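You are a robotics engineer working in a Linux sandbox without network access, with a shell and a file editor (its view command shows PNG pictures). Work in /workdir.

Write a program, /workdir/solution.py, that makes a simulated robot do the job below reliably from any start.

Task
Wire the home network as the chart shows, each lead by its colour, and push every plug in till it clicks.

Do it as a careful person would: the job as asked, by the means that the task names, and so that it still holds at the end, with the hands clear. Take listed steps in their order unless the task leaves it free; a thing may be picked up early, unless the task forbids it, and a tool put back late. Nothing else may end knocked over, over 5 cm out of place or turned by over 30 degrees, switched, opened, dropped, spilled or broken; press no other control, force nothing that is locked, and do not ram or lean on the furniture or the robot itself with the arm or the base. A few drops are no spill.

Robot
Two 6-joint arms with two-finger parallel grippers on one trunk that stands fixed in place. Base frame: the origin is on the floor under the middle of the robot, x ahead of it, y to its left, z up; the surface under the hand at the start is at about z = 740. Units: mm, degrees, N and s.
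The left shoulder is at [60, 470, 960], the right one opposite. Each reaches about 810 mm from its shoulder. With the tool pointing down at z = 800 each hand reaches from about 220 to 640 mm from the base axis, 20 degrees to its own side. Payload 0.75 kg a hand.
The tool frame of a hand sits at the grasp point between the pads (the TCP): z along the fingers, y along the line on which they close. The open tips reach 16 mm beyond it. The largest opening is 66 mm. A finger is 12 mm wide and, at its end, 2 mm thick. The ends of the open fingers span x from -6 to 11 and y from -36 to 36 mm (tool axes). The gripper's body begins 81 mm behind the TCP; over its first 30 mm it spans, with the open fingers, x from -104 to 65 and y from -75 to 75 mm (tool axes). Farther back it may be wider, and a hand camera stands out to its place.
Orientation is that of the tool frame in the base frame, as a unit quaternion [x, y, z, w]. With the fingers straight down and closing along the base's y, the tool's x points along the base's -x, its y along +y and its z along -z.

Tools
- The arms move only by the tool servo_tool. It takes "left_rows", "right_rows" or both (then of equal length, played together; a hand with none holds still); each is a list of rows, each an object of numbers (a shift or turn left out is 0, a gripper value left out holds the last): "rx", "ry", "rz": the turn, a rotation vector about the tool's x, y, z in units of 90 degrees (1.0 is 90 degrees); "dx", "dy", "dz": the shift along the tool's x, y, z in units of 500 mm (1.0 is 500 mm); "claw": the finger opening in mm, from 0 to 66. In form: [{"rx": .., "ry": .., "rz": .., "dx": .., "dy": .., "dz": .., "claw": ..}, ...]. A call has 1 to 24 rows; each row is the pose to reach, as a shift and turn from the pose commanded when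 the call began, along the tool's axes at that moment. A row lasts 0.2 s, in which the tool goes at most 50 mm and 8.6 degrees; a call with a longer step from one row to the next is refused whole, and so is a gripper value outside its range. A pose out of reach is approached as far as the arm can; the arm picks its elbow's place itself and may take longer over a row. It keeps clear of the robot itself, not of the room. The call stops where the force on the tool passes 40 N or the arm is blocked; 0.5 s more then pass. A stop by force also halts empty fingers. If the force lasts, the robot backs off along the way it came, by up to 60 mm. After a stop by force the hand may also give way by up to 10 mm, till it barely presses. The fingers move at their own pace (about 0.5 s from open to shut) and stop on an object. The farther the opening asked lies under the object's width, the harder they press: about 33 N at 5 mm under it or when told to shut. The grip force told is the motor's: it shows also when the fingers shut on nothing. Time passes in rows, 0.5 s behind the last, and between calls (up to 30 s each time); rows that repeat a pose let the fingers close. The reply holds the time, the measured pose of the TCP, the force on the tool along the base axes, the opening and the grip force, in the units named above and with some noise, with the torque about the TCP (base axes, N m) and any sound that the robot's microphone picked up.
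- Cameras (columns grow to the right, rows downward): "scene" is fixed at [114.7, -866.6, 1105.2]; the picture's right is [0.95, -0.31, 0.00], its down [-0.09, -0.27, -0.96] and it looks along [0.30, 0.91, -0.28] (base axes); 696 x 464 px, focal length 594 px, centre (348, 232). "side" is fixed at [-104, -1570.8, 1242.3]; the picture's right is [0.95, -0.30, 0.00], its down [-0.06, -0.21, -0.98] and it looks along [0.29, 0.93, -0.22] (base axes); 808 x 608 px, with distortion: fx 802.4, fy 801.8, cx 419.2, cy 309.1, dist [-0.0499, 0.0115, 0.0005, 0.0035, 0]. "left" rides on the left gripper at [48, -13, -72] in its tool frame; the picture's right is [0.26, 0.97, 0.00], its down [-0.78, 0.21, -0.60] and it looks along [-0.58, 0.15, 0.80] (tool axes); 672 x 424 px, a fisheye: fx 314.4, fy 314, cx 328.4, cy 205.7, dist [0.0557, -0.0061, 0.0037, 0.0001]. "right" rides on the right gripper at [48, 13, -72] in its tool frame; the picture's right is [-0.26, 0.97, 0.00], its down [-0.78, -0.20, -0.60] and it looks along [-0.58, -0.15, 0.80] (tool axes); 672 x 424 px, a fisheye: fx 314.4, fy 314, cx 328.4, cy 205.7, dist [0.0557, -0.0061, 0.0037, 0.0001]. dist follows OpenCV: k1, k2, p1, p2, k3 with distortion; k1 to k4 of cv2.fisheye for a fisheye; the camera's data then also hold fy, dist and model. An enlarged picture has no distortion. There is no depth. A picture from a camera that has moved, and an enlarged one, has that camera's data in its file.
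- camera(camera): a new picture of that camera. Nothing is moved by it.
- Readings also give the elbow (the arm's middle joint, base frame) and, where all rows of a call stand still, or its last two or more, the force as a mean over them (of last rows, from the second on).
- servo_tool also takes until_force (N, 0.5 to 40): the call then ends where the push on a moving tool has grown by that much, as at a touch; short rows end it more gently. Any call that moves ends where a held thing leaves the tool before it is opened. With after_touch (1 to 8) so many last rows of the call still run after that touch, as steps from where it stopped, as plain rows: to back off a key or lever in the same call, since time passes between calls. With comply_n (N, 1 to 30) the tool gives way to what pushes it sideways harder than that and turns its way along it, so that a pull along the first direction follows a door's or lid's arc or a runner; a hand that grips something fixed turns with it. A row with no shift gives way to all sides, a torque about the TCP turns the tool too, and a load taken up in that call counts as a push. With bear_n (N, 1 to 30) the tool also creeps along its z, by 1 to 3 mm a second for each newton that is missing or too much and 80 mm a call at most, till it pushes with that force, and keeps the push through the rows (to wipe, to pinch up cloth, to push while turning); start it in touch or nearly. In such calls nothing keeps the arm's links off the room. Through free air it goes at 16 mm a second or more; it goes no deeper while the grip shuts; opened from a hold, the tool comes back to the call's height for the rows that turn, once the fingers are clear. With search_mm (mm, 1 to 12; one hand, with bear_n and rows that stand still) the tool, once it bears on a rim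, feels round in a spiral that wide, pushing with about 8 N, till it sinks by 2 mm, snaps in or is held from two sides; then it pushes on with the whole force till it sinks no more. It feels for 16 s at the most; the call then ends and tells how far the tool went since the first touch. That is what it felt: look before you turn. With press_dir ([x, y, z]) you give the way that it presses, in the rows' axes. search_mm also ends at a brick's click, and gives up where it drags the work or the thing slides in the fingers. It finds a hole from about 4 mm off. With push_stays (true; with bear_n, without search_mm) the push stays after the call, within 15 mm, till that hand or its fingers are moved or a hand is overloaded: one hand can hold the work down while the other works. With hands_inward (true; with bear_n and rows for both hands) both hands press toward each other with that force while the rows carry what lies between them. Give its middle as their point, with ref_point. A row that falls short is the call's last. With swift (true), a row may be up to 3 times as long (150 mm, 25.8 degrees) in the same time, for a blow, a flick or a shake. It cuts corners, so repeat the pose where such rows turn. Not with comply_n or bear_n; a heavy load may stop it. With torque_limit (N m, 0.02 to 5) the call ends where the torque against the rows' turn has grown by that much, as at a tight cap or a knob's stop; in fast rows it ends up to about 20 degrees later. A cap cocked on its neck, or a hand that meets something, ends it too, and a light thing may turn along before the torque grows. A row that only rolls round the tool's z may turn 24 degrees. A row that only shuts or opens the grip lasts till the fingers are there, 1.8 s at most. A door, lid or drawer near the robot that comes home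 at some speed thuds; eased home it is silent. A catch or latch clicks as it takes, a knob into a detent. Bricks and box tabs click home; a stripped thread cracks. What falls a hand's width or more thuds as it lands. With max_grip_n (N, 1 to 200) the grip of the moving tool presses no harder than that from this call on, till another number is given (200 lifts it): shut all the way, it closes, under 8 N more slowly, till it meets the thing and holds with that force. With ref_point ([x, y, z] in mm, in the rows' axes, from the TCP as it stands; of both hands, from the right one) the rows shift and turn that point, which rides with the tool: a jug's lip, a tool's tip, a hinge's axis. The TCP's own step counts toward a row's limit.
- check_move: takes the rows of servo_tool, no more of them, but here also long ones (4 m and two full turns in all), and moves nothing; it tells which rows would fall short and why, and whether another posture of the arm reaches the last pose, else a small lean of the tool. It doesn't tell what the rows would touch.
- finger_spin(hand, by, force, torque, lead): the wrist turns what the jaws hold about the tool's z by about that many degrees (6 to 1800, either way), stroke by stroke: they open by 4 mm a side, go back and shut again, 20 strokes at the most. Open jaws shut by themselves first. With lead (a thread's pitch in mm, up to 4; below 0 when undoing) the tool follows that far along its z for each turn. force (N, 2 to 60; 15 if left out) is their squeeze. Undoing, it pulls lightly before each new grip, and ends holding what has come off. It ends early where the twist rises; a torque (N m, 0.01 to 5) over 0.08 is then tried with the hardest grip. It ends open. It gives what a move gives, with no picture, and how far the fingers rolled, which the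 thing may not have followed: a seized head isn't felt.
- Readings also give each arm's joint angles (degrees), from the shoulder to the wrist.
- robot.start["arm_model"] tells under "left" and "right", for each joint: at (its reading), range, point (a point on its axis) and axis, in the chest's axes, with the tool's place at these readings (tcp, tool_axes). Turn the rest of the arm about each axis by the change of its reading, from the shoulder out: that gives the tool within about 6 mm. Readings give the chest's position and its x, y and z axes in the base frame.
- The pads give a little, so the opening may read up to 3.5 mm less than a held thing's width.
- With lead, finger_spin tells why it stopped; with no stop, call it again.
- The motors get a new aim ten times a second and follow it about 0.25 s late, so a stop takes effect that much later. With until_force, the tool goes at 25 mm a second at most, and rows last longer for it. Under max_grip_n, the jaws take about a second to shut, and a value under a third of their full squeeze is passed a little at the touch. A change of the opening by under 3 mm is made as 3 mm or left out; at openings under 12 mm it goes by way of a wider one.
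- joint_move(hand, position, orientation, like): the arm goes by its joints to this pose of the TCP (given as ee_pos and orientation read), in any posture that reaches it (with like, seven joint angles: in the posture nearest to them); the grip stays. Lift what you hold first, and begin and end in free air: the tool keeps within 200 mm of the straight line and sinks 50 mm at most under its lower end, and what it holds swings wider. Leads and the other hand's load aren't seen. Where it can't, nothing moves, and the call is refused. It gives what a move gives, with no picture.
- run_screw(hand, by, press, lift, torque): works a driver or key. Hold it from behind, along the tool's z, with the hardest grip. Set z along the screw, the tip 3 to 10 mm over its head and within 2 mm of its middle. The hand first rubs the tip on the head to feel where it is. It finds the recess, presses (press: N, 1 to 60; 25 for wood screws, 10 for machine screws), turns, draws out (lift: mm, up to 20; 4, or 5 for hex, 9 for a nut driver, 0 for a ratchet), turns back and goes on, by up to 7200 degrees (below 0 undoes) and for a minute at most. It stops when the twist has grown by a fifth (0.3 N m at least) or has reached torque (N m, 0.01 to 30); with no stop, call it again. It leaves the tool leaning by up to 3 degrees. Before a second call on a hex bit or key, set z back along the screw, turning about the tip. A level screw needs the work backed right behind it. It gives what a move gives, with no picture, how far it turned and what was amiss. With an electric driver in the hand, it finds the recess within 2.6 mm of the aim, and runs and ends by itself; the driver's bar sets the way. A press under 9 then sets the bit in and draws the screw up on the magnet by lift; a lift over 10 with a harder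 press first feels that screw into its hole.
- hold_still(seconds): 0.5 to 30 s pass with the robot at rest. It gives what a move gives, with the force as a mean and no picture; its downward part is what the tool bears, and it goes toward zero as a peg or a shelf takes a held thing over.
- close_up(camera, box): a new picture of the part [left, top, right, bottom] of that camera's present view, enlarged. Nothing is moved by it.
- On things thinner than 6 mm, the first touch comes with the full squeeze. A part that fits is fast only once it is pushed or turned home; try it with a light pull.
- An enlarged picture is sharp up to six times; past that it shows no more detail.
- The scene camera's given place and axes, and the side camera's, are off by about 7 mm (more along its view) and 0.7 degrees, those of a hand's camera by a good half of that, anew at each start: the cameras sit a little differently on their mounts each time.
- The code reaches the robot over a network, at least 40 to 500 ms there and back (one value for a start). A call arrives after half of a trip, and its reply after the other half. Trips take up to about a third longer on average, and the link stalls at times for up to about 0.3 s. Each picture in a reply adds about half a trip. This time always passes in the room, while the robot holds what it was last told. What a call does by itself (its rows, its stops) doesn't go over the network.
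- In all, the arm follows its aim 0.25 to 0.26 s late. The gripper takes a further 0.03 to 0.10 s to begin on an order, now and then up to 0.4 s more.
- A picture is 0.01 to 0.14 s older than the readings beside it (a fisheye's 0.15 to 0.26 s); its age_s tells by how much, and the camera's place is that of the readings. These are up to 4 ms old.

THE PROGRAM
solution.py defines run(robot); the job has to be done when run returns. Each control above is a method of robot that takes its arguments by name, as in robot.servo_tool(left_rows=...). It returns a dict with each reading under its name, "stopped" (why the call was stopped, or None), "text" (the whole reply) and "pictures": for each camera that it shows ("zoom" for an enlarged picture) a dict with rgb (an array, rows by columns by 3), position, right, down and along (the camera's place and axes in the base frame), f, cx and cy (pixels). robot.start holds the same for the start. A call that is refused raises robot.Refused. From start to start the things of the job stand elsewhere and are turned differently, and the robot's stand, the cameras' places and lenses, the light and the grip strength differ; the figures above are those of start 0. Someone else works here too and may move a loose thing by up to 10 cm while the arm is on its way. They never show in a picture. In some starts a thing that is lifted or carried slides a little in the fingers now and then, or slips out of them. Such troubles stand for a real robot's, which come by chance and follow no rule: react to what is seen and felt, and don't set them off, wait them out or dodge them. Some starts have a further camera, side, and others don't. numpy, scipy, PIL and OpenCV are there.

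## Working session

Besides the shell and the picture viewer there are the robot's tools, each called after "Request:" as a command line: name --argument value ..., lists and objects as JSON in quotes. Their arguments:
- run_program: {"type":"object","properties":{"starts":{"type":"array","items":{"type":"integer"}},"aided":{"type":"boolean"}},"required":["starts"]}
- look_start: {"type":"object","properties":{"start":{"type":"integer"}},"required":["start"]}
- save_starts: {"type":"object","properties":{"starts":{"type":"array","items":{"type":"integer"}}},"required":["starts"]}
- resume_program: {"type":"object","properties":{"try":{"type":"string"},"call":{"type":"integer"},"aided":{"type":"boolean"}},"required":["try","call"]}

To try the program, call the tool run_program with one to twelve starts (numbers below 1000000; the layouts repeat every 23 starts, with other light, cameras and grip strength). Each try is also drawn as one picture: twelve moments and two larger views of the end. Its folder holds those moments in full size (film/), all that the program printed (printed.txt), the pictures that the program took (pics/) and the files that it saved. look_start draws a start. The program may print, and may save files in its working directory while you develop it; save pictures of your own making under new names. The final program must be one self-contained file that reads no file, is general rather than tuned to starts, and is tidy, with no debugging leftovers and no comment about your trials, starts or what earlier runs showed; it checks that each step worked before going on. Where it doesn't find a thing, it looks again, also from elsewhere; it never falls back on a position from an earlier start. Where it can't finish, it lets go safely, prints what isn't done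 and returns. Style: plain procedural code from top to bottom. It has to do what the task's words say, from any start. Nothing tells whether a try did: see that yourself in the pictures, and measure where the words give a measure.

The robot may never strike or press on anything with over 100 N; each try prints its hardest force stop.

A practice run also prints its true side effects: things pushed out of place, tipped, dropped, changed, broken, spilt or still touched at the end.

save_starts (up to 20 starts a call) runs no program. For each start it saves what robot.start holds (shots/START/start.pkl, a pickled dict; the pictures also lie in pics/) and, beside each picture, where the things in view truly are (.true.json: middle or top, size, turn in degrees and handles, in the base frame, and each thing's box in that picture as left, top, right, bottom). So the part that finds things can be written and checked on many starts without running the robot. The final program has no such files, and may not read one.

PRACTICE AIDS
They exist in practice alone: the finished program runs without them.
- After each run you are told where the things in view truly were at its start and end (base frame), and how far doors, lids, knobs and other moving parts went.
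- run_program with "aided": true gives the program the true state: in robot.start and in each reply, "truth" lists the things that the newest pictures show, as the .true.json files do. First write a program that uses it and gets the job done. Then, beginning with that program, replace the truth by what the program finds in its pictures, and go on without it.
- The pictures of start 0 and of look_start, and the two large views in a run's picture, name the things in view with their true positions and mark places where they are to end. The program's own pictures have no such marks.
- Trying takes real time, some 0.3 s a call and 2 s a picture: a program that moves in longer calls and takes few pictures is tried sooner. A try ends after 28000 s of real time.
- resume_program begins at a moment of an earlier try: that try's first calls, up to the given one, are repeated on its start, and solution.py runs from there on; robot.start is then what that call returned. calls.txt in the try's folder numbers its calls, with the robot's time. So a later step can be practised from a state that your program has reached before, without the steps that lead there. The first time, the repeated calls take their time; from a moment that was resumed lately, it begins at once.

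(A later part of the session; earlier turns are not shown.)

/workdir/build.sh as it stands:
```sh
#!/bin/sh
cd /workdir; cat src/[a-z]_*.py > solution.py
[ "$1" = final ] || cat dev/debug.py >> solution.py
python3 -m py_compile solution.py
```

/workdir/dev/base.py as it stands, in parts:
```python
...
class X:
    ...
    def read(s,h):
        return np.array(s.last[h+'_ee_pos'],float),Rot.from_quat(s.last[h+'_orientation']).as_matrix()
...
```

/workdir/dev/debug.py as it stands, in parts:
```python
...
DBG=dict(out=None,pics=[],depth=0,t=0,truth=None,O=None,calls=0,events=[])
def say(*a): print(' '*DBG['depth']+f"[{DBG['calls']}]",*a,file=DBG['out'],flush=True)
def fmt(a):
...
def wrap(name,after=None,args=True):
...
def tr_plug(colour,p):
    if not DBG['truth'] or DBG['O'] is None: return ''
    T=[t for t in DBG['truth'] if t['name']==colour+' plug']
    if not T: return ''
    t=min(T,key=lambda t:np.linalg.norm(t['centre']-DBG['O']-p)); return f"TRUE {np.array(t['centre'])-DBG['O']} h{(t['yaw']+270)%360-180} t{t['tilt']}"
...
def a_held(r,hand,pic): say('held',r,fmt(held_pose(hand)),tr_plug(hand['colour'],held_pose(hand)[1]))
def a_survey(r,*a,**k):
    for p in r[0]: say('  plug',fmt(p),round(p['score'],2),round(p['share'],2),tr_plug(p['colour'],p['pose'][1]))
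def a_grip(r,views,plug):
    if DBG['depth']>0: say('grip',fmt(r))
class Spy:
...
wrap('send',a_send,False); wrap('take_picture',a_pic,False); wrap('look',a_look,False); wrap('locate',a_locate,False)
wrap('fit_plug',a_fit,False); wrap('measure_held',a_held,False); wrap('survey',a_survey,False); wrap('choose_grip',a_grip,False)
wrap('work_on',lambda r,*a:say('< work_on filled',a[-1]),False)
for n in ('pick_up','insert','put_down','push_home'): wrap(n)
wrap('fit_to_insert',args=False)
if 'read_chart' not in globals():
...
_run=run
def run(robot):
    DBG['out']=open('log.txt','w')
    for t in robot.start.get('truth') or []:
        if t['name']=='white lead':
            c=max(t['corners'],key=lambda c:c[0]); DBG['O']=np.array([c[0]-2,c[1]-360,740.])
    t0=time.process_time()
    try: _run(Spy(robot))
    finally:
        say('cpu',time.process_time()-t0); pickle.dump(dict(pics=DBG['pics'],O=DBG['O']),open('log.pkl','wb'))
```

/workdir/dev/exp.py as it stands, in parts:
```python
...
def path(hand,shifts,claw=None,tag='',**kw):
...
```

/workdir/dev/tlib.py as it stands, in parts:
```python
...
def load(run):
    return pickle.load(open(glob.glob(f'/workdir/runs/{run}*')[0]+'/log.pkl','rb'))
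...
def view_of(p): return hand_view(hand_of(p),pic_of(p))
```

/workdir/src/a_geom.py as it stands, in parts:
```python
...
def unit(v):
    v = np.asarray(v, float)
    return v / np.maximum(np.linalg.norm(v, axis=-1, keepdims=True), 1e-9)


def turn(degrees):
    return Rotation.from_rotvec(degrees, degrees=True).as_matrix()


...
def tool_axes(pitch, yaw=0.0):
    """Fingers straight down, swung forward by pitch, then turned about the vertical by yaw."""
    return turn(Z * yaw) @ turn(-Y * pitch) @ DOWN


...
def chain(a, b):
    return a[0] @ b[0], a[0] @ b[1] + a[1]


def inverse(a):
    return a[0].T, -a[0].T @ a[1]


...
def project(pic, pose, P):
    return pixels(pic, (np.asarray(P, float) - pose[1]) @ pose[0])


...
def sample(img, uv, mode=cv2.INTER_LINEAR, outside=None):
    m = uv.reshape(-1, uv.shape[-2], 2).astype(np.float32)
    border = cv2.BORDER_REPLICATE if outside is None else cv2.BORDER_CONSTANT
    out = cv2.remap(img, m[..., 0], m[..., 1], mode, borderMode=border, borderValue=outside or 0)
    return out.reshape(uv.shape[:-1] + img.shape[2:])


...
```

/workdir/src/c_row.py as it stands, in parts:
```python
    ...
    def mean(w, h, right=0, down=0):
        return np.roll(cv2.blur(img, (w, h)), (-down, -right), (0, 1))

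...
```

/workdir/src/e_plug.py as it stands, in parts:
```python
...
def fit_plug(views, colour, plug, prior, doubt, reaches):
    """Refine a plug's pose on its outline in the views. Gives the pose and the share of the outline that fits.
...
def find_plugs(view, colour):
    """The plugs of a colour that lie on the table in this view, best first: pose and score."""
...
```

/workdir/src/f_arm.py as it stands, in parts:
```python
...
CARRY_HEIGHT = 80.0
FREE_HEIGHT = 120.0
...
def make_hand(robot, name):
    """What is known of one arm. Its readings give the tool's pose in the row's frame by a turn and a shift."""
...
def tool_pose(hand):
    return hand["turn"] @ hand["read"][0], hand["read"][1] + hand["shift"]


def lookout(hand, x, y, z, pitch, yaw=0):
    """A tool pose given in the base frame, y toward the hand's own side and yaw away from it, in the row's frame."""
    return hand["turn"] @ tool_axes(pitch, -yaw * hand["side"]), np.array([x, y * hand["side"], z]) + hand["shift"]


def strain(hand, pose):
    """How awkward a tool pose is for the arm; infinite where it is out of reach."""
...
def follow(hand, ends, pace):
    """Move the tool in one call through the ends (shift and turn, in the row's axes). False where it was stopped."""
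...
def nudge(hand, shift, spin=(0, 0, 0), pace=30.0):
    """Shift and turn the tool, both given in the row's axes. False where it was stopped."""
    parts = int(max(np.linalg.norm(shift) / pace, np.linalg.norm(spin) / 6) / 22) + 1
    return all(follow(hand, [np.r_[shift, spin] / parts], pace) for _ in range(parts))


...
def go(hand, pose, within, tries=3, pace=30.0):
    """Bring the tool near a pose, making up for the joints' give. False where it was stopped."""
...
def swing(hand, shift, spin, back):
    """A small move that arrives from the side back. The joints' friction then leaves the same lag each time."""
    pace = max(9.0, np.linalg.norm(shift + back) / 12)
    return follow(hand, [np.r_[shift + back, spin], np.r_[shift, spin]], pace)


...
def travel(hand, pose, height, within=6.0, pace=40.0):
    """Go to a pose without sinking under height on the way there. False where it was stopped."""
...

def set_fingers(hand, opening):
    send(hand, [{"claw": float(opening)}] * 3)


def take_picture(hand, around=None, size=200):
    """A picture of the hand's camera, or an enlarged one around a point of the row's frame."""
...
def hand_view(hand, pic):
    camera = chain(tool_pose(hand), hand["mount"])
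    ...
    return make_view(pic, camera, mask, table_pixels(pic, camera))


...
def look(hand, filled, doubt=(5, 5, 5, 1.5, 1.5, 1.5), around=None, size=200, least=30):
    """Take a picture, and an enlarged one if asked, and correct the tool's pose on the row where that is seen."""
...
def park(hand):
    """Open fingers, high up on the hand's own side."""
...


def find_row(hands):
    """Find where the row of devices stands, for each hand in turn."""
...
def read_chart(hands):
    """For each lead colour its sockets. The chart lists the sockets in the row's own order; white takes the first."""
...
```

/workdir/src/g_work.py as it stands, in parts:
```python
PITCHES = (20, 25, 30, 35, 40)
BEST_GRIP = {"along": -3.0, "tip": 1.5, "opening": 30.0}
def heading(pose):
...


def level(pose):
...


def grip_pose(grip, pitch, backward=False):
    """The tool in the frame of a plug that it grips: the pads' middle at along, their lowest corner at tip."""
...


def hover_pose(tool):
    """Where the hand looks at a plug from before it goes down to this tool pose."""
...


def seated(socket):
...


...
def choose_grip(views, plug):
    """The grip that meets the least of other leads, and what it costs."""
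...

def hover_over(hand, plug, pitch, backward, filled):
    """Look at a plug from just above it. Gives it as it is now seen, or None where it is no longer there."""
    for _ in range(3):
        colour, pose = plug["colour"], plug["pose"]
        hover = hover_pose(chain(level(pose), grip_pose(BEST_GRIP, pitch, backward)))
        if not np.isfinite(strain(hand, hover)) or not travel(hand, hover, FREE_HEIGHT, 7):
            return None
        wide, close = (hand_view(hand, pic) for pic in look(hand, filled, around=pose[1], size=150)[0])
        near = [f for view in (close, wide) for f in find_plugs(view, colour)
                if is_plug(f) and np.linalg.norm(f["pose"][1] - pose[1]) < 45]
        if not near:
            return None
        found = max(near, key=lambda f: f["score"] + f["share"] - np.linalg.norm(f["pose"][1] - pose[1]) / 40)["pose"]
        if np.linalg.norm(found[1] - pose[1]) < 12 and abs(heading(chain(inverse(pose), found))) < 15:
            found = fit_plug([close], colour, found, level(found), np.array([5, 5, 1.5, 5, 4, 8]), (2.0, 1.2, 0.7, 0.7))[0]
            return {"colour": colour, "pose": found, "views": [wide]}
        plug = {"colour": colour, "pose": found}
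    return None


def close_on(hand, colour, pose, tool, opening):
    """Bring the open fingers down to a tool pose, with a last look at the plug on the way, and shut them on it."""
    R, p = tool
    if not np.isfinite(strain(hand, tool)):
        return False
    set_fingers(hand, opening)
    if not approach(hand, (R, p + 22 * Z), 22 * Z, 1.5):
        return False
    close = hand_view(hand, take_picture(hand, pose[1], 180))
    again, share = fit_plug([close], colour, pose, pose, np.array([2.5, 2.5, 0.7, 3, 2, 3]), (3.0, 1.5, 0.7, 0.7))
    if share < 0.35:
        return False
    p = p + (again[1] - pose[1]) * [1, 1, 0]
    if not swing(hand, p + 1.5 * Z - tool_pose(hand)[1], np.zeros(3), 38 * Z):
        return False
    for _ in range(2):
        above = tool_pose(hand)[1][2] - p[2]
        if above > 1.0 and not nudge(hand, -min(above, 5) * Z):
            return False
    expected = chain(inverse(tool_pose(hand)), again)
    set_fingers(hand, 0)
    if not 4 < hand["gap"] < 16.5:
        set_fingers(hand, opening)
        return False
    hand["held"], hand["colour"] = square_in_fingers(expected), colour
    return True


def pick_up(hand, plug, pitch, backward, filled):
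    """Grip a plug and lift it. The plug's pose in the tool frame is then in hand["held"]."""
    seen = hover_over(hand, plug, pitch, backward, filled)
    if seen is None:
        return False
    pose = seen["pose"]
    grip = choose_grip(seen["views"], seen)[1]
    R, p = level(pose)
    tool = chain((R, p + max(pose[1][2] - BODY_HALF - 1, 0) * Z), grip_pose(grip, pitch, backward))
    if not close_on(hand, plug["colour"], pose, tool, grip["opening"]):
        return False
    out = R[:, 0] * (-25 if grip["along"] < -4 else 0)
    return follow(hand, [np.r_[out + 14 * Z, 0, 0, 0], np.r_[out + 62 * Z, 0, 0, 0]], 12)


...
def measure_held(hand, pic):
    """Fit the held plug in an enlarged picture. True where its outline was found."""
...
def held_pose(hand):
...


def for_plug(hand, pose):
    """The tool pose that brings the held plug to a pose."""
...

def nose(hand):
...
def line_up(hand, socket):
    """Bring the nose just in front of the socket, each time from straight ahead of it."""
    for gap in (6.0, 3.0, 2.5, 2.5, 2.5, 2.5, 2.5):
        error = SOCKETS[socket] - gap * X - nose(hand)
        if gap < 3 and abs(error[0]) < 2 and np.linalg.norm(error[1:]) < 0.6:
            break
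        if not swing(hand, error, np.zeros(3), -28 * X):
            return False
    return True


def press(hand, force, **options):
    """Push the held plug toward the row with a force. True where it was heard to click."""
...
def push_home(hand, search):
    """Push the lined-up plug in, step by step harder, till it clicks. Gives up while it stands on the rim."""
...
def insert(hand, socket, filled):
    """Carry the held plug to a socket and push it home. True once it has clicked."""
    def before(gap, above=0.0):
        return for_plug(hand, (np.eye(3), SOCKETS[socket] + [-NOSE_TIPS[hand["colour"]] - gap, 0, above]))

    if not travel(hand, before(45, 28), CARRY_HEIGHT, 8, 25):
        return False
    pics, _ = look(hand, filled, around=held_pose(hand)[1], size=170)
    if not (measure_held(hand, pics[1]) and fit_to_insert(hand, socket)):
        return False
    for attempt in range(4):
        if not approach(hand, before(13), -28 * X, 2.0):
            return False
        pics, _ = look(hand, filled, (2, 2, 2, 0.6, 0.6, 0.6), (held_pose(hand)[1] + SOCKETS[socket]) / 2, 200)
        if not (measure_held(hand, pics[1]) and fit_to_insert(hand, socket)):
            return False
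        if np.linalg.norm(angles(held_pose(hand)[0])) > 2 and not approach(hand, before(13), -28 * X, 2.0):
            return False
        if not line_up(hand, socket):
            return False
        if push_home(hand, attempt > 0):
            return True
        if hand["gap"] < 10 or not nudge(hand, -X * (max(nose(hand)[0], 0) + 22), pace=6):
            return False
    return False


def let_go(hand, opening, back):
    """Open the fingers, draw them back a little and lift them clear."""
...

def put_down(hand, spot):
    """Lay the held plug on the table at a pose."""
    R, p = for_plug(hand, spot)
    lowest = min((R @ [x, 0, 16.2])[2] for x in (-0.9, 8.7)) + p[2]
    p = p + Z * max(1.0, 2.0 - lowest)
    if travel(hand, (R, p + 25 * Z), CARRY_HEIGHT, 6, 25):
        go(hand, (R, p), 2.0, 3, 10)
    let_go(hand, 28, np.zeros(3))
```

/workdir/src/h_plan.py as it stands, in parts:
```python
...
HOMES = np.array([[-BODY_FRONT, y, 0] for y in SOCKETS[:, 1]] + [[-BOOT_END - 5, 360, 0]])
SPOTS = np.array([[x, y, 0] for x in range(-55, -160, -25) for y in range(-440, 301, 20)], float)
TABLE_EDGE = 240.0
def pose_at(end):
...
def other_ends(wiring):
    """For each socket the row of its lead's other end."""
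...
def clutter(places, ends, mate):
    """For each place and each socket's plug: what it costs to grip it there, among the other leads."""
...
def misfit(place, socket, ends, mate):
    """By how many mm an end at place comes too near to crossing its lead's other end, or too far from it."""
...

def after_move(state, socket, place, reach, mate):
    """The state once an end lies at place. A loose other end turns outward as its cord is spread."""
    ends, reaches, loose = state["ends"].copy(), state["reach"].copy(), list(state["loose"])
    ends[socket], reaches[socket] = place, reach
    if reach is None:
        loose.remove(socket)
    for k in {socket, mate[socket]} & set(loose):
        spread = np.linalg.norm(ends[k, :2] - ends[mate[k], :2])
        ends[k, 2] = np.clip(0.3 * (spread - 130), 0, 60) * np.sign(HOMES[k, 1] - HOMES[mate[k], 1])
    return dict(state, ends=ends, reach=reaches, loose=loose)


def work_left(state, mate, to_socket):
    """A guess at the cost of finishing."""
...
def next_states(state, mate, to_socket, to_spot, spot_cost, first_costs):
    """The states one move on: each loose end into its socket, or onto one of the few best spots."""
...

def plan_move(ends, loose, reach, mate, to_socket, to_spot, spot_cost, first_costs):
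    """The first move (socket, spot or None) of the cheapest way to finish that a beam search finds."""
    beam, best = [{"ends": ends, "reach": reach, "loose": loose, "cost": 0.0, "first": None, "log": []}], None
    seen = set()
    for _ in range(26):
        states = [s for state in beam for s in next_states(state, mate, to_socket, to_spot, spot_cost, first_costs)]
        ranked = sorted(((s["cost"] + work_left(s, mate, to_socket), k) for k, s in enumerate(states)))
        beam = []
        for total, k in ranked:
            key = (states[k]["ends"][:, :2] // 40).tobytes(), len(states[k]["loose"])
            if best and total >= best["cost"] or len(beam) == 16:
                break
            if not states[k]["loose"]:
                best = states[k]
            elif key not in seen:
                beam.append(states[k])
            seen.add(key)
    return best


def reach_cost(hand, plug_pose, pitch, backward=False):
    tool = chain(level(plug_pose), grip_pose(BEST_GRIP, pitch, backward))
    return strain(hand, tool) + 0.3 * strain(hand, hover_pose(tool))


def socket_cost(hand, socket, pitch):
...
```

View /workdir/viz/a.png

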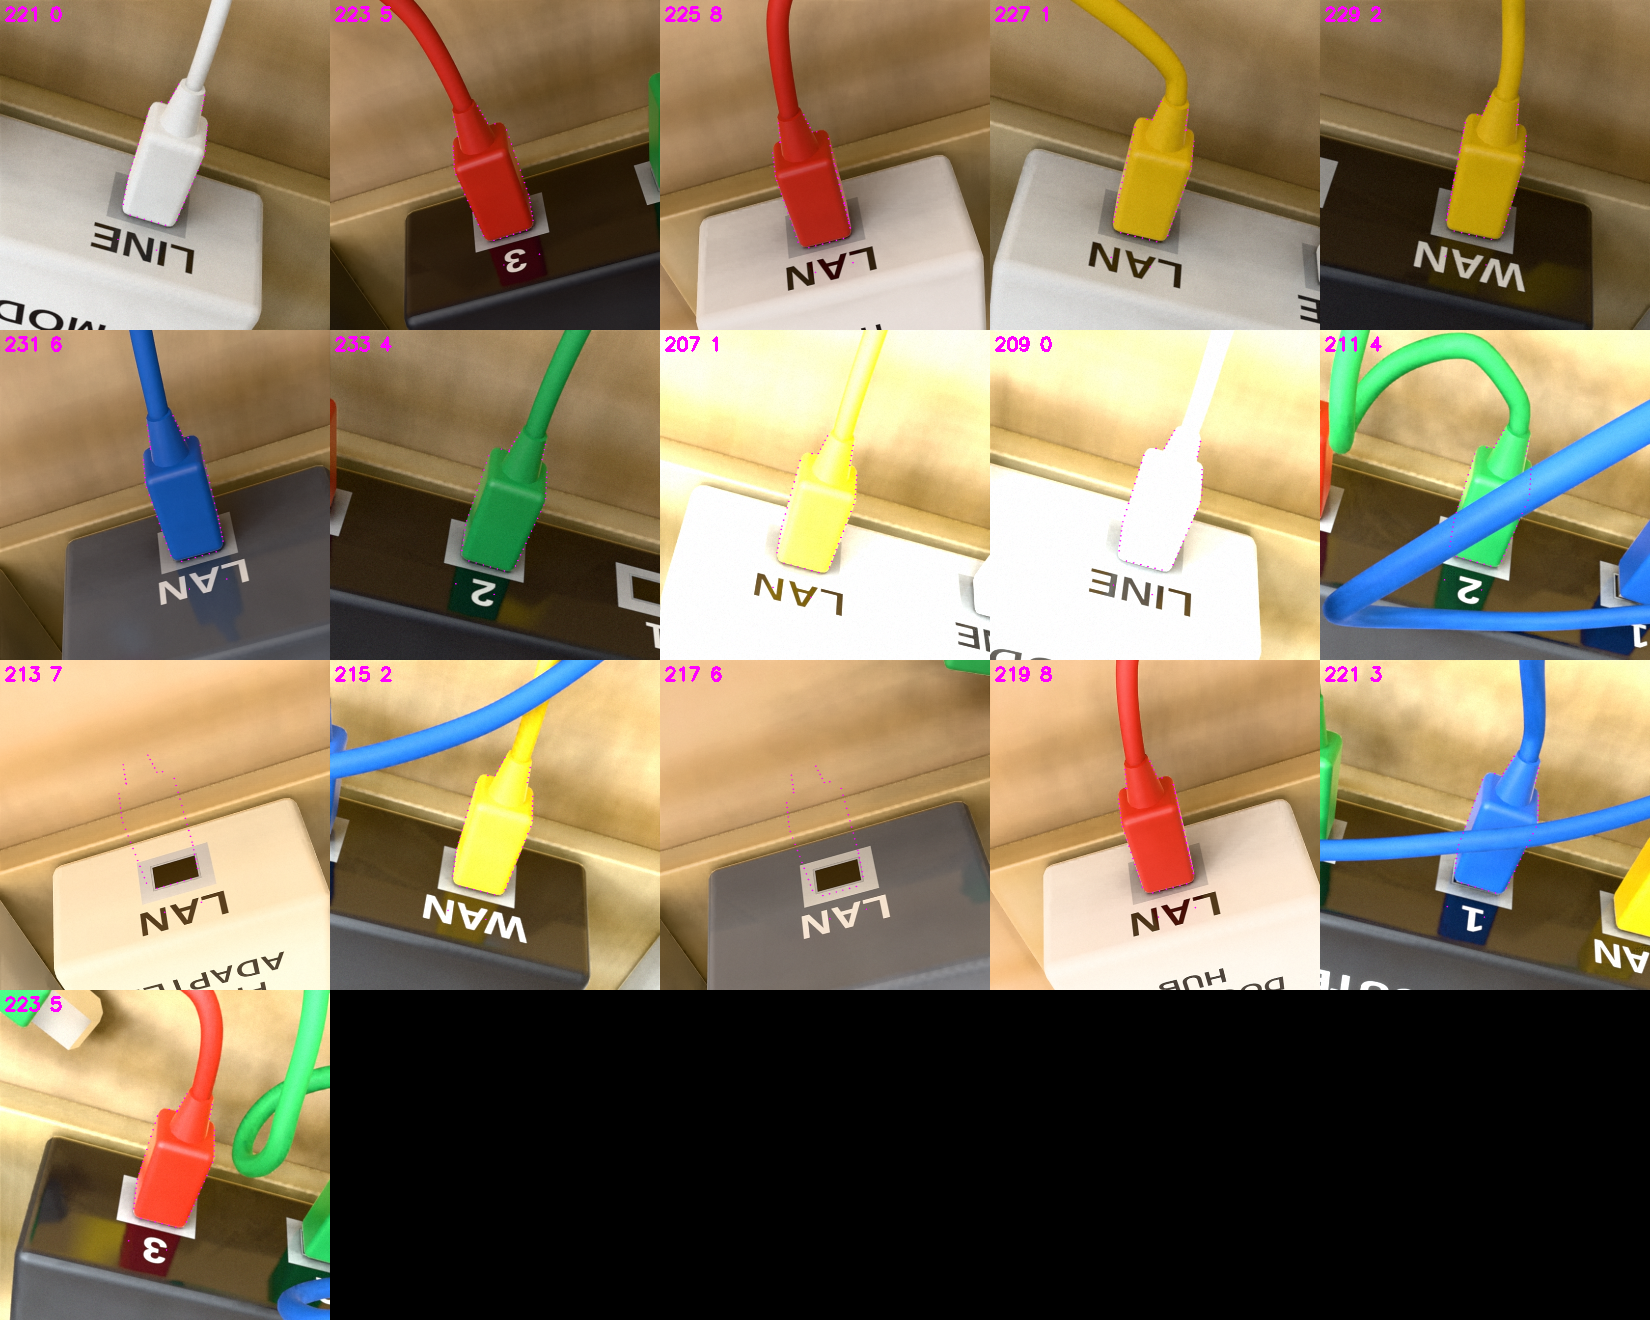

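```bash
cd /workdir && python3 - <<'EOF'
s=open('src/f_arm.py').read()
s=s.replace('''def set_fingers(''','''def unload(hand):
    """Take back the part of the command that only strains the arm against what the tool bears on."""
    for _ in range(4):
        arm = (hand["read"][1] - hand["shoulder"]) * [1, 1, 0]
        axes = np.array([unit(np.cross(Z, arm)), unit(arm), Z])
        force = axes @ hand["force"]
        if abs(force[0]) < 2.5 and np.linalg.norm(force) < 9:
            break
        nudge(hand, (force * [(arm @ arm) / 340 ** 2, 0.25, 0.15]) @ axes, pace=12)


def set_fingers(''')
open('src/f_arm.py','w').write(s)

s=open('src/g_work.py').read()
a=s.index('def hover_over'); b=s.index('def close_on')
s=s[:a]+'''def fit_loose(view, colour, pose):
    """A loose plug's pose in a close view. It may lie flat, or rolled or propped up by a cord."""
    best, share = fit_plug([view], colour, pose, level(pose), np.array([5, 5, 1.5, 5, 4, 8]), (2.0, 1.2, 0.7, 0.7))
    if share < 0.8:
        sight = unit(pose[1] - view["camera"][1])
        for roll, tilt, lift in ((0, 0, 4), (-22, 0, 2), (22, 0, 2), (-40, 0, 3), (40, 0, 3), (0, 15, 5), (0, -15, 5), (0, 0, 10)):
            start = level(pose)[0] @ turn([roll, tilt, 0]), level(pose)[1] + sight * lift / sight[2]
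            other = fit_plug([view], colour, start, start, np.array([6, 6, 5, 15, 12, 12]), (3.0, 2.0, 1.2, 0.7, 0.7))
            if other[1] > share + 0.08 and other[0][1][2] > BODY_HALF - 2:
                best, share = other
    return best


def hover_over(hand, plug, pitch, backward, filled):
    """Look at a plug from just above it. Gives it as it is now seen, or None where it is no longer there."""
    colour, pose = plug["colour"], plug["pose"]
    for attempt in range(2):
        hover = hover_pose(chain(level(pose), grip_pose(BEST_GRIP, pitch, backward)))
        if not np.isfinite(strain(hand, hover)) or not travel(hand, hover, FREE_HEIGHT, 7):
            return None
        wide, close = (hand_view(hand, pic) for pic in look(hand, filled, around=pose[1], size=150)[0])
        near = [f for view in (close, wide) for f in find_plugs(view, colour)
                if f["score"] > 0.45 and f["share"] > 0.25 and np.linalg.norm(f["pose"][1] - pose[1]) < 35]
        if not near:
            return None
        found = max(near, key=lambda f: f["score"] + f["share"] - np.linalg.norm(f["pose"][1] - pose[1]) / 40)["pose"]
        if attempt or np.linalg.norm(found[1] - pose[1]) < 12 and abs(heading(chain(inverse(pose), found))) < 15:
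            return {"colour": colour, "pose": fit_loose(close, colour, found), "views": [wide]}
        pose = found


'''+s[b:]
s=s.replace('''    return follow(hand, [np.r_[out + 14 * Z, 0, 0, 0], np.r_[out + 62 * Z, 0, 0, 0]], 12)
''','''    return follow(hand, [np.r_[out + 14 * Z, 0, 0, 0], np.r_[out + 36 * Z, 0, 0, 0]], 12)


def carries_cord(hand):
    """Whether another lead lies on the held plug, between the fingers."""
    pic = take_picture(hand, held_pose(hand)[1], 170)
    measure_held(hand, pic)
    view = hand_view(hand, pic)
    top = np.array([[x, y, BODY_HALF] for x in range(-13, 12, 2) for y in range(-5, 6, 2)], float)
    uv = project(pic, chain(inverse(hand["held"]), hand["mount"]), top)
    others = np.max([sample(view["soft"][c], uv[None])[0] for c in COLOURS[1:] if c != hand["colour"]], axis=0)
    return (others > 0.35).mean() > 0.12
''')
s=s.replace('''    for gap in (6.0, 3.0, 2.5, 2.5, 2.5, 2.5, 2.5):
        error = SOCKETS[socket] - gap * X - nose(hand)
        if gap < 3 and abs(error[0]) < 2 and np.linalg.norm(error[1:]) < 0.6:
            break
        if not swing(hand, error, np.zeros(3), -28 * X):''','''    for gap in (6.0, 3.0) + (2.5,) * 7:
        error = SOCKETS[socket] - gap * X - nose(hand)
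        if gap < 3 and abs(error[0]) < 2 and np.linalg.norm(error[1:]) < 0.6:
            break
        if not swing(hand, error * [0.9, 0.7, 0.6], np.zeros(3), -28 * X):''')
s=s.replace('''        if push_home(hand, attempt > 0):
            return True
        if hand["gap"] < 10 or''','''        clicked = push_home(hand, attempt > 0)
        unload(hand)
        if clicked:
            return True
        if hand["gap"] < 10 or''')
a=s.index('def put_down')
s=s[:a]+'''def put_down(hand, spot, height):
    """Carry the held plug at a height to a pose on the table and leave it there. False where the way was barred."""
    R, p = for_plug(hand, spot)
    lowest = min((R @ [x, 0, 16.2])[2] for x in (-0.9, 8.7)) + p[2]
    p = p + Z * max(1.0, 2.0 - lowest)
    if not travel(hand, (R, p + 25 * Z), height, 6, 25):
        return False
    go(hand, (R, p), 2.0, 3, 10)
    let_go(hand, 28, np.zeros(3))
    return True


def seat_pitch(hand, socket):
    return min(PITCHES, key=lambda pitch: socket_cost(hand, socket, pitch))


def view_seat(hand, socket, colour, filled):
    """Look at a socket from above. Gives the pose of the plug in it, or None where it holds none."""
    home = seated(socket)
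    fits = []
    for aside in (0, 15):
        travel(hand, (tool_axes(seat_pitch(hand, socket)), home[1] + [-30 - aside, aside * hand["side"], 85]), FREE_HEIGHT, 8)
        view = hand_view(hand, look(hand, filled, around=home[1], size=150)[0][1])
        for out in (0, 6):
            start = home[0], home[1] - out * X
            fits.append(fit_plug([view], colour, start, home, np.array([6, 1, 0.5, 2, 3, 2]), (4, 2, 1, 0.7, 0.7)))
        pose, share = max(fits[-2:], key=lambda fit: fit[1])
        if share > 0.6 and is_home(pose):
            return pose
    pose, share = max(fits, key=lambda fit: fit[1])
    return pose if share > 0.4 else None


def is_home(pose):
    return pose[1][0] > -BODY_FRONT - 1.2


def push_again(hand, socket, colour, pose):
    """Grip a plug that stands a little out of its socket and push it home."""
    if close_on(hand, colour, pose, chain((np.eye(3), pose[1]), grip_pose(BEST_GRIP, seat_pitch(hand, socket))), 26):
        for force in (10, 18, 24, 30):
            if press(hand, force, comply_n=3):
                break
        unload(hand)
    let_go(hand, 32, -18 * X)
'''
open('src/g_work.py','w').write(s)

s=open('src/h_plan.py').read()
a=s.index('def plan_move'); b=s.index('def reach_cost')
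s=s[:a]+'''def plan_move(ends, loose, reach, mate, to_socket, to_spot, spot_cost, first_costs):
    """The first move (socket, spot or None) of the cheapest way to finish that a beam search finds."""
    beam, seen = [{"ends": ends, "reach": reach, "loose": loose, "cost": 0.0, "first": None, "log": []}], set()
    best, fallback = None, None
    for _ in range(22):
        states = [s for state in beam for s in next_states(state, mate, to_socket, to_spot, spot_cost, first_costs)]
        beam = []
        for total, k in sorted((s["cost"] + work_left(s, mate, to_socket), k) for k, s in enumerate(states)):
            key = (states[k]["ends"][:, :2] // 40).tobytes(), len(states[k]["loose"])
            fallback = fallback or states[k]
            if best and total >= best["cost"] or len(beam) == 16:
                break
            if not states[k]["loose"]:
                best = states[k]
            elif key not in seen:
                beam.append(states[k])
            seen.add(key)
    return best or fallback


'''+s[b:]
s=s.replace('''def after_move(''','''def natural_heading(place, socket, ends, mate):
    """How a loose end at place is turned outward by its cord."""
    spread = np.linalg.norm(place[:2] - ends[mate[socket], :2])
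    return np.clip(0.3 * (spread - 130), 0, 60) * np.sign(HOMES[socket, 1] - HOMES[mate[socket], 1])


def after_move(''').replace('''        spread = np.linalg.norm(ends[k, :2] - ends[mate[k], :2])
        ends[k, 2] = np.clip(0.3 * (spread - 130), 0, 60) * np.sign(HOMES[k, 1] - HOMES[mate[k], 1])
''','''        ends[k, 2] = natural_heading(ends[k], k, ends, mate)
''').replace('''"""The state once an end lies at place. A loose other end turns outward as its cord is spread."""''','''"""The state once an end lies at place; reach is None where that is its socket."""''')
open('src/h_plan.py','w').write(s)

open('src/i_run.py','w').write('''

def is_plug(found):
    return found["score"] > 0.5 and found["share"] > 0.3 and found["score"] + found["share"] > 1.1


def survey(hands, filled, closely):
    """Look over the table from above. Gives the views."""
    places = [(290, 310, 1000, 0), (290, 50, 1000, 3)]
    if closely:
        places += [(330, 90, 920, 5), (270, 180, 930, -8), (370, 260, 920, 0), (340, 420, 940, 0), (260, 430, 960, -8)]
    views = []
    for hand in hands:
        for pose in (lookout(hand, *place) for place in places):
            if np.isfinite(strain(hand, pose)):
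                travel(hand, pose, FREE_HEIGHT, 15, 45)
                views.append(hand_view(hand, look(hand, filled, (6, 6, 6, 1.5, 1.5, 1.5), least=60)[0][0]))
        park(hand)
    return views


def loose_plugs(views, colour):
    """The plugs of a colour that lie on the table, the surest first."""
    found = [dict(f, views=[view]) for view in views for f in find_plugs(view, colour) if is_plug(f)]
    found.sort(key=lambda f: np.linalg.norm(f["pose"][1] - f["views"][0]["camera"][1]) / 600 - f["score"] - f["share"])
    plugs = []
    for f in found:
        if all(np.linalg.norm(f["pose"][1] - plug["pose"][1]) > 16 for plug in plugs):
            plugs.append(f)
    return plugs


def check_seat(hands, job, socket):
    """Make sure that a socket's plug is home: push it again where it stands out, and strike it off where it is gone."""
    hand = min(hands, key=lambda hand: socket_cost(hand, socket, seat_pitch(hand, socket)))
    colour = next(colour for colour, sockets in job["wiring"].items() if socket in sockets)
    park(hands[hand is hands[0]])
    pose = view_seat(hand, socket, colour, job["filled"])
    for _ in range(2):
        if pose is not None and not is_home(pose):
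            push_again(hand, socket, colour, pose)
            pose = view_seat(hand, socket, colour, job["filled"])
    if pose is None:
        job["filled"].remove(socket)
    job["doubtful"][socket] = pose is not None and pose[1][0] < -BODY_FRONT - 2.5


def take_stock(hands, job, closely):
    """Find the loose plugs and give each its socket, so that no lead crosses itself."""
    views = survey(hands, job["filled"], closely)
    plugs, ends = {}, job["ends"]
    for colour, sockets in job["wiring"].items():
        found = loose_plugs(views, colour)
        if sum(f["score"] + f["share"] > 1.5 for f in found) > len(set(sockets) - set(job["filled"])):
            for socket in set(sockets) & set(job["filled"]):
                check_seat(hands, job, socket)
            for hand in hands:
                park(hand)
        free = [socket for socket in sockets if socket not in job["filled"]]
        found = sorted(found[:len(free)], key=lambda f: -f["pose"][1][1])
        if len(found) == 1:
            free.sort(key=lambda socket: np.linalg.norm(ends[socket, :2] - found[0]["pose"][1][:2]))
        for socket, plug in zip(free, found):
            plugs[socket] = plug
            ends[socket] = *plug["pose"][1][:2], heading(plug["pose"])
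    ends[job["filled"]] = HOMES[job["filled"]]
    return plugs, views


def room_at(places, views, colour):
    """For each place on the table, how near a plug laid there comes to a lead of another colour."""
    grid = np.stack(np.broadcast_arrays(np.arange(-340.0, 0, 2)[:, None], np.arange(-600.0, 600, 2)[None], 5.0), -1)
    taken = np.zeros(grid.shape[:2], bool)
    for view in views:
        leads = np.any([view["soft"][c] > 0.35 for c in COLOURS[1:] if c != colour], axis=0) & ~view["mask"]
        taken |= sample(leads.astype(np.uint8), project(view["pic"], view["camera"], grid), cv2.INTER_NEAREST, 0) > 0
    room = 2 * cv2.distanceTransform((~taken).astype(np.uint8), cv2.DIST_L2, 3)
    line = places[:, None, :2] + np.arange(-18, 19, 6)[:, None] * [1, 0]
    return sample(room, (line - grid[0, 0, :2])[..., ::-1] / 2).min(1)


def ways_to_grip(hands, pose):
    """The ways (cost, hand, pitch, backward) in which a plug at this pose can be gripped."""
    ways = [(reach_cost(hand, pose, pitch, backward) + backward + abs(pitch - 22) / 50, hand, pitch, backward)
            for hand in hands for pitch in (-10, 0, 10) + PITCHES for backward in (False, True)]
    return [way for way in ways if np.isfinite(way[0])]


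def way_to_socket(ways, socket, failures):
    """The best of the ways for plugging in; after a failure, one with another pitch."""
    liked = PITCHES[(1 + 2 * failures) % len(PITCHES)]
    ways = [(cost + socket_cost(hand, socket, pitch) + abs(pitch - liked) / 15 * (failures > 0), hand, pitch, backward)
            for cost, hand, pitch, backward in ways if pitch in PITCHES and not backward]
    return min(ways, key=lambda way: way[0], default=(np.inf, None, 0, False))


def way_to_spot(ways, spot, yaw):
    """The best of the ways for laying a plug on a spot, turned by about yaw; and the pose in which it then lies."""
    options = []
    for off in (0, -20, 20, -45, 45, -80, 80, -120, 120):
        pose = pose_at([*spot[:2], yaw + off])
        options += [((cost + reach_cost(hand, pose, *grip) + abs(off) / 30, hand, *grip), pose) for cost, hand, *grip in ways]
    return min(options, key=lambda option: option[0][0], default=((np.inf, None, 0, False), None))


def choose_move(hands, job, plugs, views):
    """The socket whose plug is moved next, and the spot where it is laid (None for the socket itself)."""
    ends, mate = job["ends"], job["mate"]
    reach = np.array([[min(reach_cost(hand, pose_at(end), pitch) for pitch in PITCHES) for hand in hands] for end in ends[:-1]])
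    covered, crowded = np.diag(clutter(ends[:-1], ends, mate)), clutter(SPOTS, ends, mate)

    def first_costs(k):
        if k not in plugs:
            return np.inf, np.inf, np.full(len(SPOTS), np.inf)
        plug, ways = plugs[k], ways_to_grip(hands, plugs[k]["pose"])
        grip = choose_grip(plug["views"], plug)[0] + 0.3 * covered[k] + 0.7 * job["failures"][k]
        lift = [min((way[0] for way in ways if way[1] is hand), default=np.inf) for hand in hands]
        spots = (lift + job["to_spot"]).min(1) + 0.3 * crowded[:, k] + 0.3 * job["moves"][k]
        spots += 3 * np.exp(-(room_at(SPOTS, views, plug["colour"]) / 18) ** 2)
        return grip, way_to_socket(ways, k, 0)[0] + 0.3 * job["failures"][k], spots

    loose = [k for k in range(len(SOCKETS)) if k not in job["filled"]]
    spot_cost = np.maximum(0, TABLE_EDGE + 170 + hands[0]["shift"][0] - SPOTS[:, 0]) / 100
    plan = plan_move(ends, loose, np.minimum(reach, 6), mate, job["to_socket"], job["to_spot"], spot_cost, first_costs)
    return plan and plan["first"]


def lay_aside(hand, job, socket, views, way, origin, within):
    """Lay the held plug on the clearest place within a distance of origin that keeps its lead in shape."""
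    offsets = np.array([[a, b, 0] for a in (-1, -0.5, 0, 0.5, 1) for b in (-1, -0.5, 0, 0.5, 1)])
    places = np.r_[origin[:2], 0] + within * offsets
    places[:, 0] = np.minimum(places[:, 0], SPOTS[:, 0].max())
    costs = 3 * np.exp(-(room_at(places, views, hand["colour"]) / 25) ** 2) + np.linalg.norm(offsets, axis=1) / 3
    costs += (misfit(places, socket, job["ends"], job["mate"]) / 40) ** 2
    costs += [min(reach_cost(hand, pose_at([*place[:2], origin[2]]), *way[2:]), 20) for place in places]
    put_down(hand, pose_at([*places[costs.argmin(), :2], origin[2]]), min(tool_pose(hand)[1][2], CARRY_HEIGHT))


def move_plug(hands, job, plug, socket, spot, views):
    """Take a plug to its socket, or to a spot on the table. True where it got there."""
    ways, origin = ways_to_grip(hands, plug["pose"]), job["ends"][socket].copy()
    if spot is None:
        way = way_to_socket(ways, socket, job["failures"][socket])
    else:
        way, pose = way_to_spot(ways, spot, 0.7 * natural_heading(spot, socket, job["ends"], job["mate"]))
        job["moves"][socket] += 1
    cost, hand, pitch, backward = way
    if not np.isfinite(cost) or not pick_up(hand, plug, pitch, backward, job["filled"]):
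        return False
    if carries_cord(hand) and job["snags"][socket] < 3:
        job["snags"][socket] += 1
        lay_aside(hand, job, socket, views, way, origin, 40)
        return False
    if spot is not None:
        done = put_down(hand, pose, CARRY_HEIGHT)
        job["ends"][socket] = spot if done else origin
    else:
        done = insert(hand, socket, job["filled"])
        if done:
            job["filled"].append(socket)
            let_go(hand, 32, -18 * X)
        elif hand["gap"] > 3 and np.linalg.norm(held_pose(hand)[1] - SOCKETS[socket]) < 95:
            origin = HOMES[socket] - 70 * X
    if not done and hand["gap"] > 3:
        lay_aside(hand, job, socket, views, way, origin, 30)
    return done


def clear_hands(hands):
    """Lower and release whatever is still held, and park both hands."""
    for hand in hands:
        if hand["held"] is not None:
            place = held_pose(hand)[1]
            if hand["gap"] > 3 and nudge(hand, X * min(0, SPOTS[:, 0].max() - place[0]), pace=10):
                nudge(hand, Z * (BODY_HALF + 5 - place[2]), pace=10)
            let_go(hand, 28, np.zeros(3))
        park(hand)


def work_step(hands, job):
    """Look, then move one plug; or, once all are in, check them. True when nothing is left to do."""
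    if len(job["filled"]) == len(SOCKETS):
        for socket in range(len(SOCKETS)):
            check_seat(hands, job, socket)
        return len(job["filled"]) == len(SOCKETS)
    plugs, views = take_stock(hands, job, False)
    if len(plugs) + len(job["filled"]) < len(SOCKETS):
        plugs, views = take_stock(hands, job, True)
    move = choose_move(hands, job, plugs, views)
    if move is None:
        job["idle"] += 1
        return job["idle"] > 2
    if not move_plug(hands, job, plugs[move[0]], *move, views):
        job["failures"][move[0]] += 1
    return False


def make_job(hands, wiring):
    """All that is kept from step to step; its lists have an entry for each socket."""
    count = len(SOCKETS)
    return {"wiring": wiring, "mate": other_ends(wiring), "ends": HOMES.copy(), "filled": [], "idle": 0,
            "failures": [0] * count, "moves": [0] * count, "snags": [0] * count, "doubtful": [False] * count,
            "to_socket": np.array([[socket_cost(hand, k, seat_pitch(hand, k)) for hand in hands] for k in range(count)]),
            "to_spot": np.array([[min(reach_cost(hand, pose_at(spot), pitch) for pitch in PITCHES) for hand in hands]
                                 for spot in SPOTS])}


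def run(robot):
    hands = [make_hand(robot, "right"), make_hand(robot, "left")]
    if not find_row(hands):
        print("Not done: the devices were not found, so nothing is plugged in.")
        return
    wiring = read_chart(hands)
    if wiring is None:
        print("Not done: the chart could not be read, so nothing is plugged in.")
        return
    job = make_job(hands, wiring)
    finished = False
    for _ in range(45):
        try:
            finished = work_step(hands, job)
        except robot.Refused as refusal:
            print("A step was refused:", refusal)
        clear_hands(hands)
        if finished:
            break
    for socket, name in enumerate(SOCKET_NAMES):
        if socket not in job["filled"]:
            print("Not done: no plug is in", name)
        elif job["doubtful"][socket]:
            print("Not done: the plug still stands out of", name)
''')

s=open('dev/debug.py').read()
a=s.index("def a_survey"); b=s.index("def a_grip")
s=s[:a]+'''NAMES='wB yB yA bB gB rB bA gA rA'.split()
def a_stock(r,hands,job,closely):
    say('stock',closely,'filled',job['filled'],'missing',[NAMES[k] for k in range(9) if k not in r[0] and k not in job['filled']])
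    for k,p in r[0].items(): say('  plug',NAMES[k],fmt(p),round(p['score'],2),round(p['share'],2),tr_plug(p['colour'],p['pose'][1]))
_am=after_move
def after_move(state,k,place,reach,mate):
    s=_am(state,k,place,reach,mate); s['log']=state['log']+[(k,None if reach is None else place,state['cost'])]; return s
def a_plan(b,*a):
    if b is None: return say('plan None')
    c=[l[2] for l in b['log']]+[b['cost']]
    say('plan',' '.join(f"{NAMES[k]}{'!' if p is None else '(%d,%d)'%tuple(p[:2])}"+(f"[{c[i+1]-c[i]-1:.1f}]" if c[i+1]-c[i]>1.6 else '') for i,(k,p,_) in enumerate(b['log'])))
'''+s[b:]
s=s.replace("wrap('survey',a_survey,False); wrap('choose_grip',a_grip,False)","wrap('take_stock',a_stock,False); wrap('choose_grip',a_grip,False); wrap('plan_move',a_plan,False)")
s=s.replace("""wrap('work_on',lambda r,*a:say('< work_on filled',a[-1]),False)
for n in ('pick_up','insert','put_down','push_home'): wrap(n)
wrap('fit_to_insert',args=False)""","""for n in ('pick_up','insert','put_down','push_home','view_seat','push_again','unload'): wrap(n)
for n in ('fit_to_insert','carries_cord','hover_over','close_on','move_plug'): wrap(n,args=False)""")
s=s.replace("if DBG['depth']>0: say('grip',fmt(r))","if DBG['depth']>1: say('grip',fmt(r))")
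s=s.replace("""    try: _run(Spy(robot))
""","""    try: _run(Spy(robot))
    except Exception:
        import traceback; say('CRASH',traceback.format_exc()); raise
""")
open('dev/debug.py','w').write(s)
EOF
cat > dev/brief.sh <<'EOF'
#!/bin/sh
grep -E "STOP|CRASH|> (pick_up|insert|put_down|push_again)|< (pick_up|insert|push_home|fit_to_insert|close_on|put_down) False|hover_over None|carries_cord True|view_seat None|stock True|\] plan|chart" runs/$1*/log.txt | sed -E 's/ d \[[^]]*\] at \[[^]]*\]//; s/\[[ 0-9-]*\]$//' | cut -c1-${2:-130}
EOF
cat > dev/sum.py <<'EOF'
"""One line per run: moves made, with failures marked."""
import re,glob,sys
for f in [f for a in sys.argv[1:] for f in sorted(glob.glob(f'/workdir/runs/{a}*/log.txt'))]:
    out=[]
    for l in open(f):
        n=re.search(r'\[(\d+)\]',l); n=n[1] if n else ''
        if '] plan' in l: out.append(l.split()[2])
        elif 'stock True' in l: out.append('CLOSE'+l.split('missing')[1].strip().replace("'",''))
        elif 'hover_over None' in l: out.append('HOVER@'+n)
        elif 'close_on False' in l: out.append('GRIP@'+n)
        elif 'carries_cord True' in l: out.append('CORD@'+n)
        elif 'fit_to_insert False' in l: out.append('UNFIT@'+n)
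        elif 'push_home False' in l: out.append('rim')
        elif '< insert False' in l: out.append('INS@'+n)
        elif 'put_down False' in l: out.append('PUT@'+n)
        elif 'view_seat None' in l: out.append('EMPTY@'+n)
        elif '> push_again' in l: out.append('AGAIN'+l.split()[4]+'@'+n)
        elif 'STOP' in l and 'search_mm' not in l: out.append('STOP@'+n)
        elif 'CRASH' in l: out.append('CRASH')
        elif '] cpu' in l: out.append(f'| calls {n} cpu {float(l.split()[-1]):.0f}')
    print(f.split('/')[-2]+':',' '.join(out))
EOF
./build.sh && python3 -m pyflakes solution.py 2>/dev/null | head; python3 - <<'EOF'
import sys; sys.path.insert(0,'/workdir/dev')
from tlib import *
class R_: pass
r=R_(); r.start=start(0)
hands=[make_hand(r,'right'),make_hand(r,'left')]
L=load('011_start0'); 
for h in hands: h['shift']=-L['O']
P=[p for p in L['pics'] if p.get('model')=='fisheye' and p['tool'][1][2]>230 and 'prior' in p][:4]
views=[view_of(p) for p in P]
import tlib
tlib.survey=lambda *a:views
t=time.time()
job=make_job(hands,dict(white=[0],yellow=[1,2],blue=[3,6],green=[4,7],red=[5,8]))
plugs,_=take_stock(hands,job,False); print(job['ends'],time.time()-t)
print(choose_move(hands,job,plugs,views),time.time()-t)
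print(way_to_spot(ways_to_grip(hands,plugs[7]['pose']),np.array([-100,-100,0]),-20)[0][::2],time.time()-t)
EOF
```

```text
[[ -83.09  237.18   11.08]
 [ -50.89  100.19   -2.27]
 [ -48.87   -8.47   -0.06]
 [-105.69 -313.82   -5.48]
 [-116.66  182.29   -5.14]
 [-132.09 -131.24   26.78]
 [-115.05 -424.23   -4.28]
 [-127.09   72.23   -5.19]
 [ -81.36 -229.39   26.29]
 [  19.    360.      0.  ]] 5.208521127700806
(7, array([-105.,  -60.,    0.])) 7.230830430984497
(np.float64(0.29419747302498134), 35) 7.243949890136719
```

Request:
run_program --starts '[1,2,7]' --aided true

```text
start 1: the program ran to its end; ended at 4254 s after 2819 calls; force stops 5, the hardest at 54 N; side effects: none; picture: runs/014_start1/film.png
truly, at the start (base frame, mm): yellow lead middle [351.0, 83.0, 744.0]; yellow plug middle [475.0, 102.0, 747.0], turned -106.0 degrees; yellow plug middle [442.0, -3.0, 747.0], turned -108.0 degrees; blue lead middle [283.0, -386.0, 743.0]; blue plug middle [379.0, -307.0, 747.0], turned -76.0 degrees; blue plug middle [405.0, -414.0, 747.0], turned -76.0 degrees; green lead middle [288.0, 104.0, 743.0]; green plug middle [399.0, 161.0, 747.0], turned -89.0 degrees; green plug middle [401.0, 51.0, 747.0], turned -90.0 degrees; red lead middle [313.0, -176.0, 743.0]; red plug middle [435.0, -148.0, 747.0], turned -103.0 degrees; red plug middle [410.0, -255.0, 747.0], turned -103.0 degrees; white lead middle [410.0, 309.0, 748.0]; white plug middle [467.0, 251.0, 747.0], turned -90.0 degrees
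truly, at the end (base frame, mm): yellow lead middle [418.0, 37.0, 762.0]; yellow plug middle [496.0, -128.0, 769.0], turned 44.0 degrees; yellow plug middle [513.0, 164.0, 773.0], turned 92.0 degrees; blue lead middle [439.0, -108.0, 761.0]; blue plug middle [501.0, 33.0, 751.0], turned -53.0 degrees; blue plug middle [513.0, -196.0, 773.0], turned -88.0 degrees; green lead middle [419.0, -169.0, 755.0]; green plug middle [513.0, -41.0, 773.0], turned -88.0 degrees; green plug middle [513.0, -299.0, 773.0], turned -92.0 degrees; red lead middle [453.0, -225.0, 771.0]; red plug middle [513.0, -90.0, 773.0], turned -92.0 degrees; red plug middle [513.0, -399.0, 773.0], turned -92.0 degrees; white lead middle [430.0, 284.0, 755.0]; white plug middle [512.0, 224.0, 773.0], turned -89.0 degrees
A step was refused: the rows must be a list of 1 to 24 entries
Not done: no plug is in router WAN
Not done: no plug is in router 1
Not done: no plug is in backup drive

start 2: the program ran to its end; ended at 1692 s after 1120 calls; force stops 3, the hardest at 40 N; side effects: none; picture: runs/014_start2/film.png
truly, at the start (base frame, mm): yellow lead middle [358.0, 21.0, 744.0]; yellow plug middle [478.0, 67.0, 747.0], turned -98.0 degrees; yellow plug middle [463.0, -42.0, 747.0], turned -98.0 degrees; blue lead middle [298.0, -350.0, 743.0]; blue plug middle [389.0, -264.0, 747.0], turned -73.0 degrees; blue plug middle [422.0, -369.0, 747.0], turned -73.0 degrees; green lead middle [349.0, 165.0, 743.0]; green plug middle [463.0, 216.0, 747.0], turned -92.0 degrees; green plug middle [459.0, 106.0, 747.0], turned -92.0 degrees; red lead middle [271.0, -5.0, 743.0]; red plug middle [395.0, -20.0, 747.0], turned -123.0 degrees; red plug middle [336.0, -112.0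, 747.0], turned -123.0 degrees; white lead middle [399.0, 372.0, 748.0]; white plug middle [436.0, 308.0, 747.0], turned -93.0 degrees
truly, at the end (base frame, mm): yellow lead middle [402.0, 154.0, 755.0]; yellow plug middle [513.0, 215.0, 773.0], turned -89.0 degrees; yellow plug middle [513.0, 110.0, 773.0], turned -90.0 degrees; blue lead middle [411.0, -49.0, 754.0]; blue plug middle [513.0, 60.0, 773.0], turned -89.0 degrees; blue plug middle [513.0, -144.0, 773.0], turned -92.0 degrees; green lead middle [419.0, -118.0, 755.0]; green plug middle [513.0, 9.0, 773.0], turned -88.0 degrees; green plug middle [512.0, -249.0, 773.0], turned -93.0 degrees; red lead middle [434.0, -195.0, 761.0]; red plug middle [513.0, -41.0, 773.0], turned -88.0 degrees; red plug middle [513.0, -349.0, 773.0], turned -92.0 degrees; white lead middle [430.0, 335.0, 755.0]; white plug middle [512.0, 275.0, 773.0], turned -89.0 degrees

start 7: the program ran to its end; ended at 1297 s after 738 calls; force stops 0; side effects: none; picture: runs/014_start7/film.png
truly, at the start (base frame, mm): yellow lead middle [310.0, -24.0, 743.0]; yellow plug middle [412.0, 48.0, 747.0], turned -81.0 degrees; yellow plug middle [431.0, -61.0, 747.0], turned -83.0 degrees; blue lead middle [275.0, -180.0, 743.0]; blue plug middle [395.0, -143.0, 747.0], turned -98.0 degrees; blue plug middle [378.0, -252.0, 747.0], turned -99.0 degrees; green lead middle [276.0, 143.0, 743.0]; green plug middle [389.0, 196.0, 747.0], turned -91.0 degrees; green plug middle [387.0, 86.0, 747.0], turned -91.0 degrees; red lead middle [245.0, 9.0, 745.0]; red plug middle [369.0, -11.0, 748.0], turned -125.0 degrees; red plug middle [302.0, -103.0, 748.0], turned -126.0 degrees; white lead middle [355.0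, 342.0, 748.0]; white plug middle [399.0, 268.0, 747.0], turned -84.0 degrees
truly, at the end (base frame, mm): yellow lead middle [352.0, 162.0, 756.0]; yellow plug middle [464.0, 215.0, 773.0], turned -90.0 degrees; yellow plug middle [463.0, 110.0, 773.0], turned -90.0 degrees; blue lead middle [384.0, -82.0, 760.0]; blue plug middle [463.0, 59.0, 773.0], turned -88.0 degrees; blue plug middle [463.0, -145.0, 773.0], turned -90.0 degrees; green lead middle [377.0, -133.0, 760.0]; green plug middle [463.0, 9.0, 773.0], turned -88.0 degrees; green plug middle [463.0, -251.0, 773.0], turned -89.0 degrees; red lead middle [387.0, -187.0, 763.0]; red plug middle [463.0, -40.0, 773.0], turned -89.0 degrees; red plug middle [463.0, -350.0, 773.0], turned -92.0 degrees; white lead middle [380.0, 338.0, 755.0]; white plug middle [462.0, 274.0, 773.0], turned -89.0 degrees
Not done: the plug still stands out of router 3
Not done: the plug still stands out of backup drive
```

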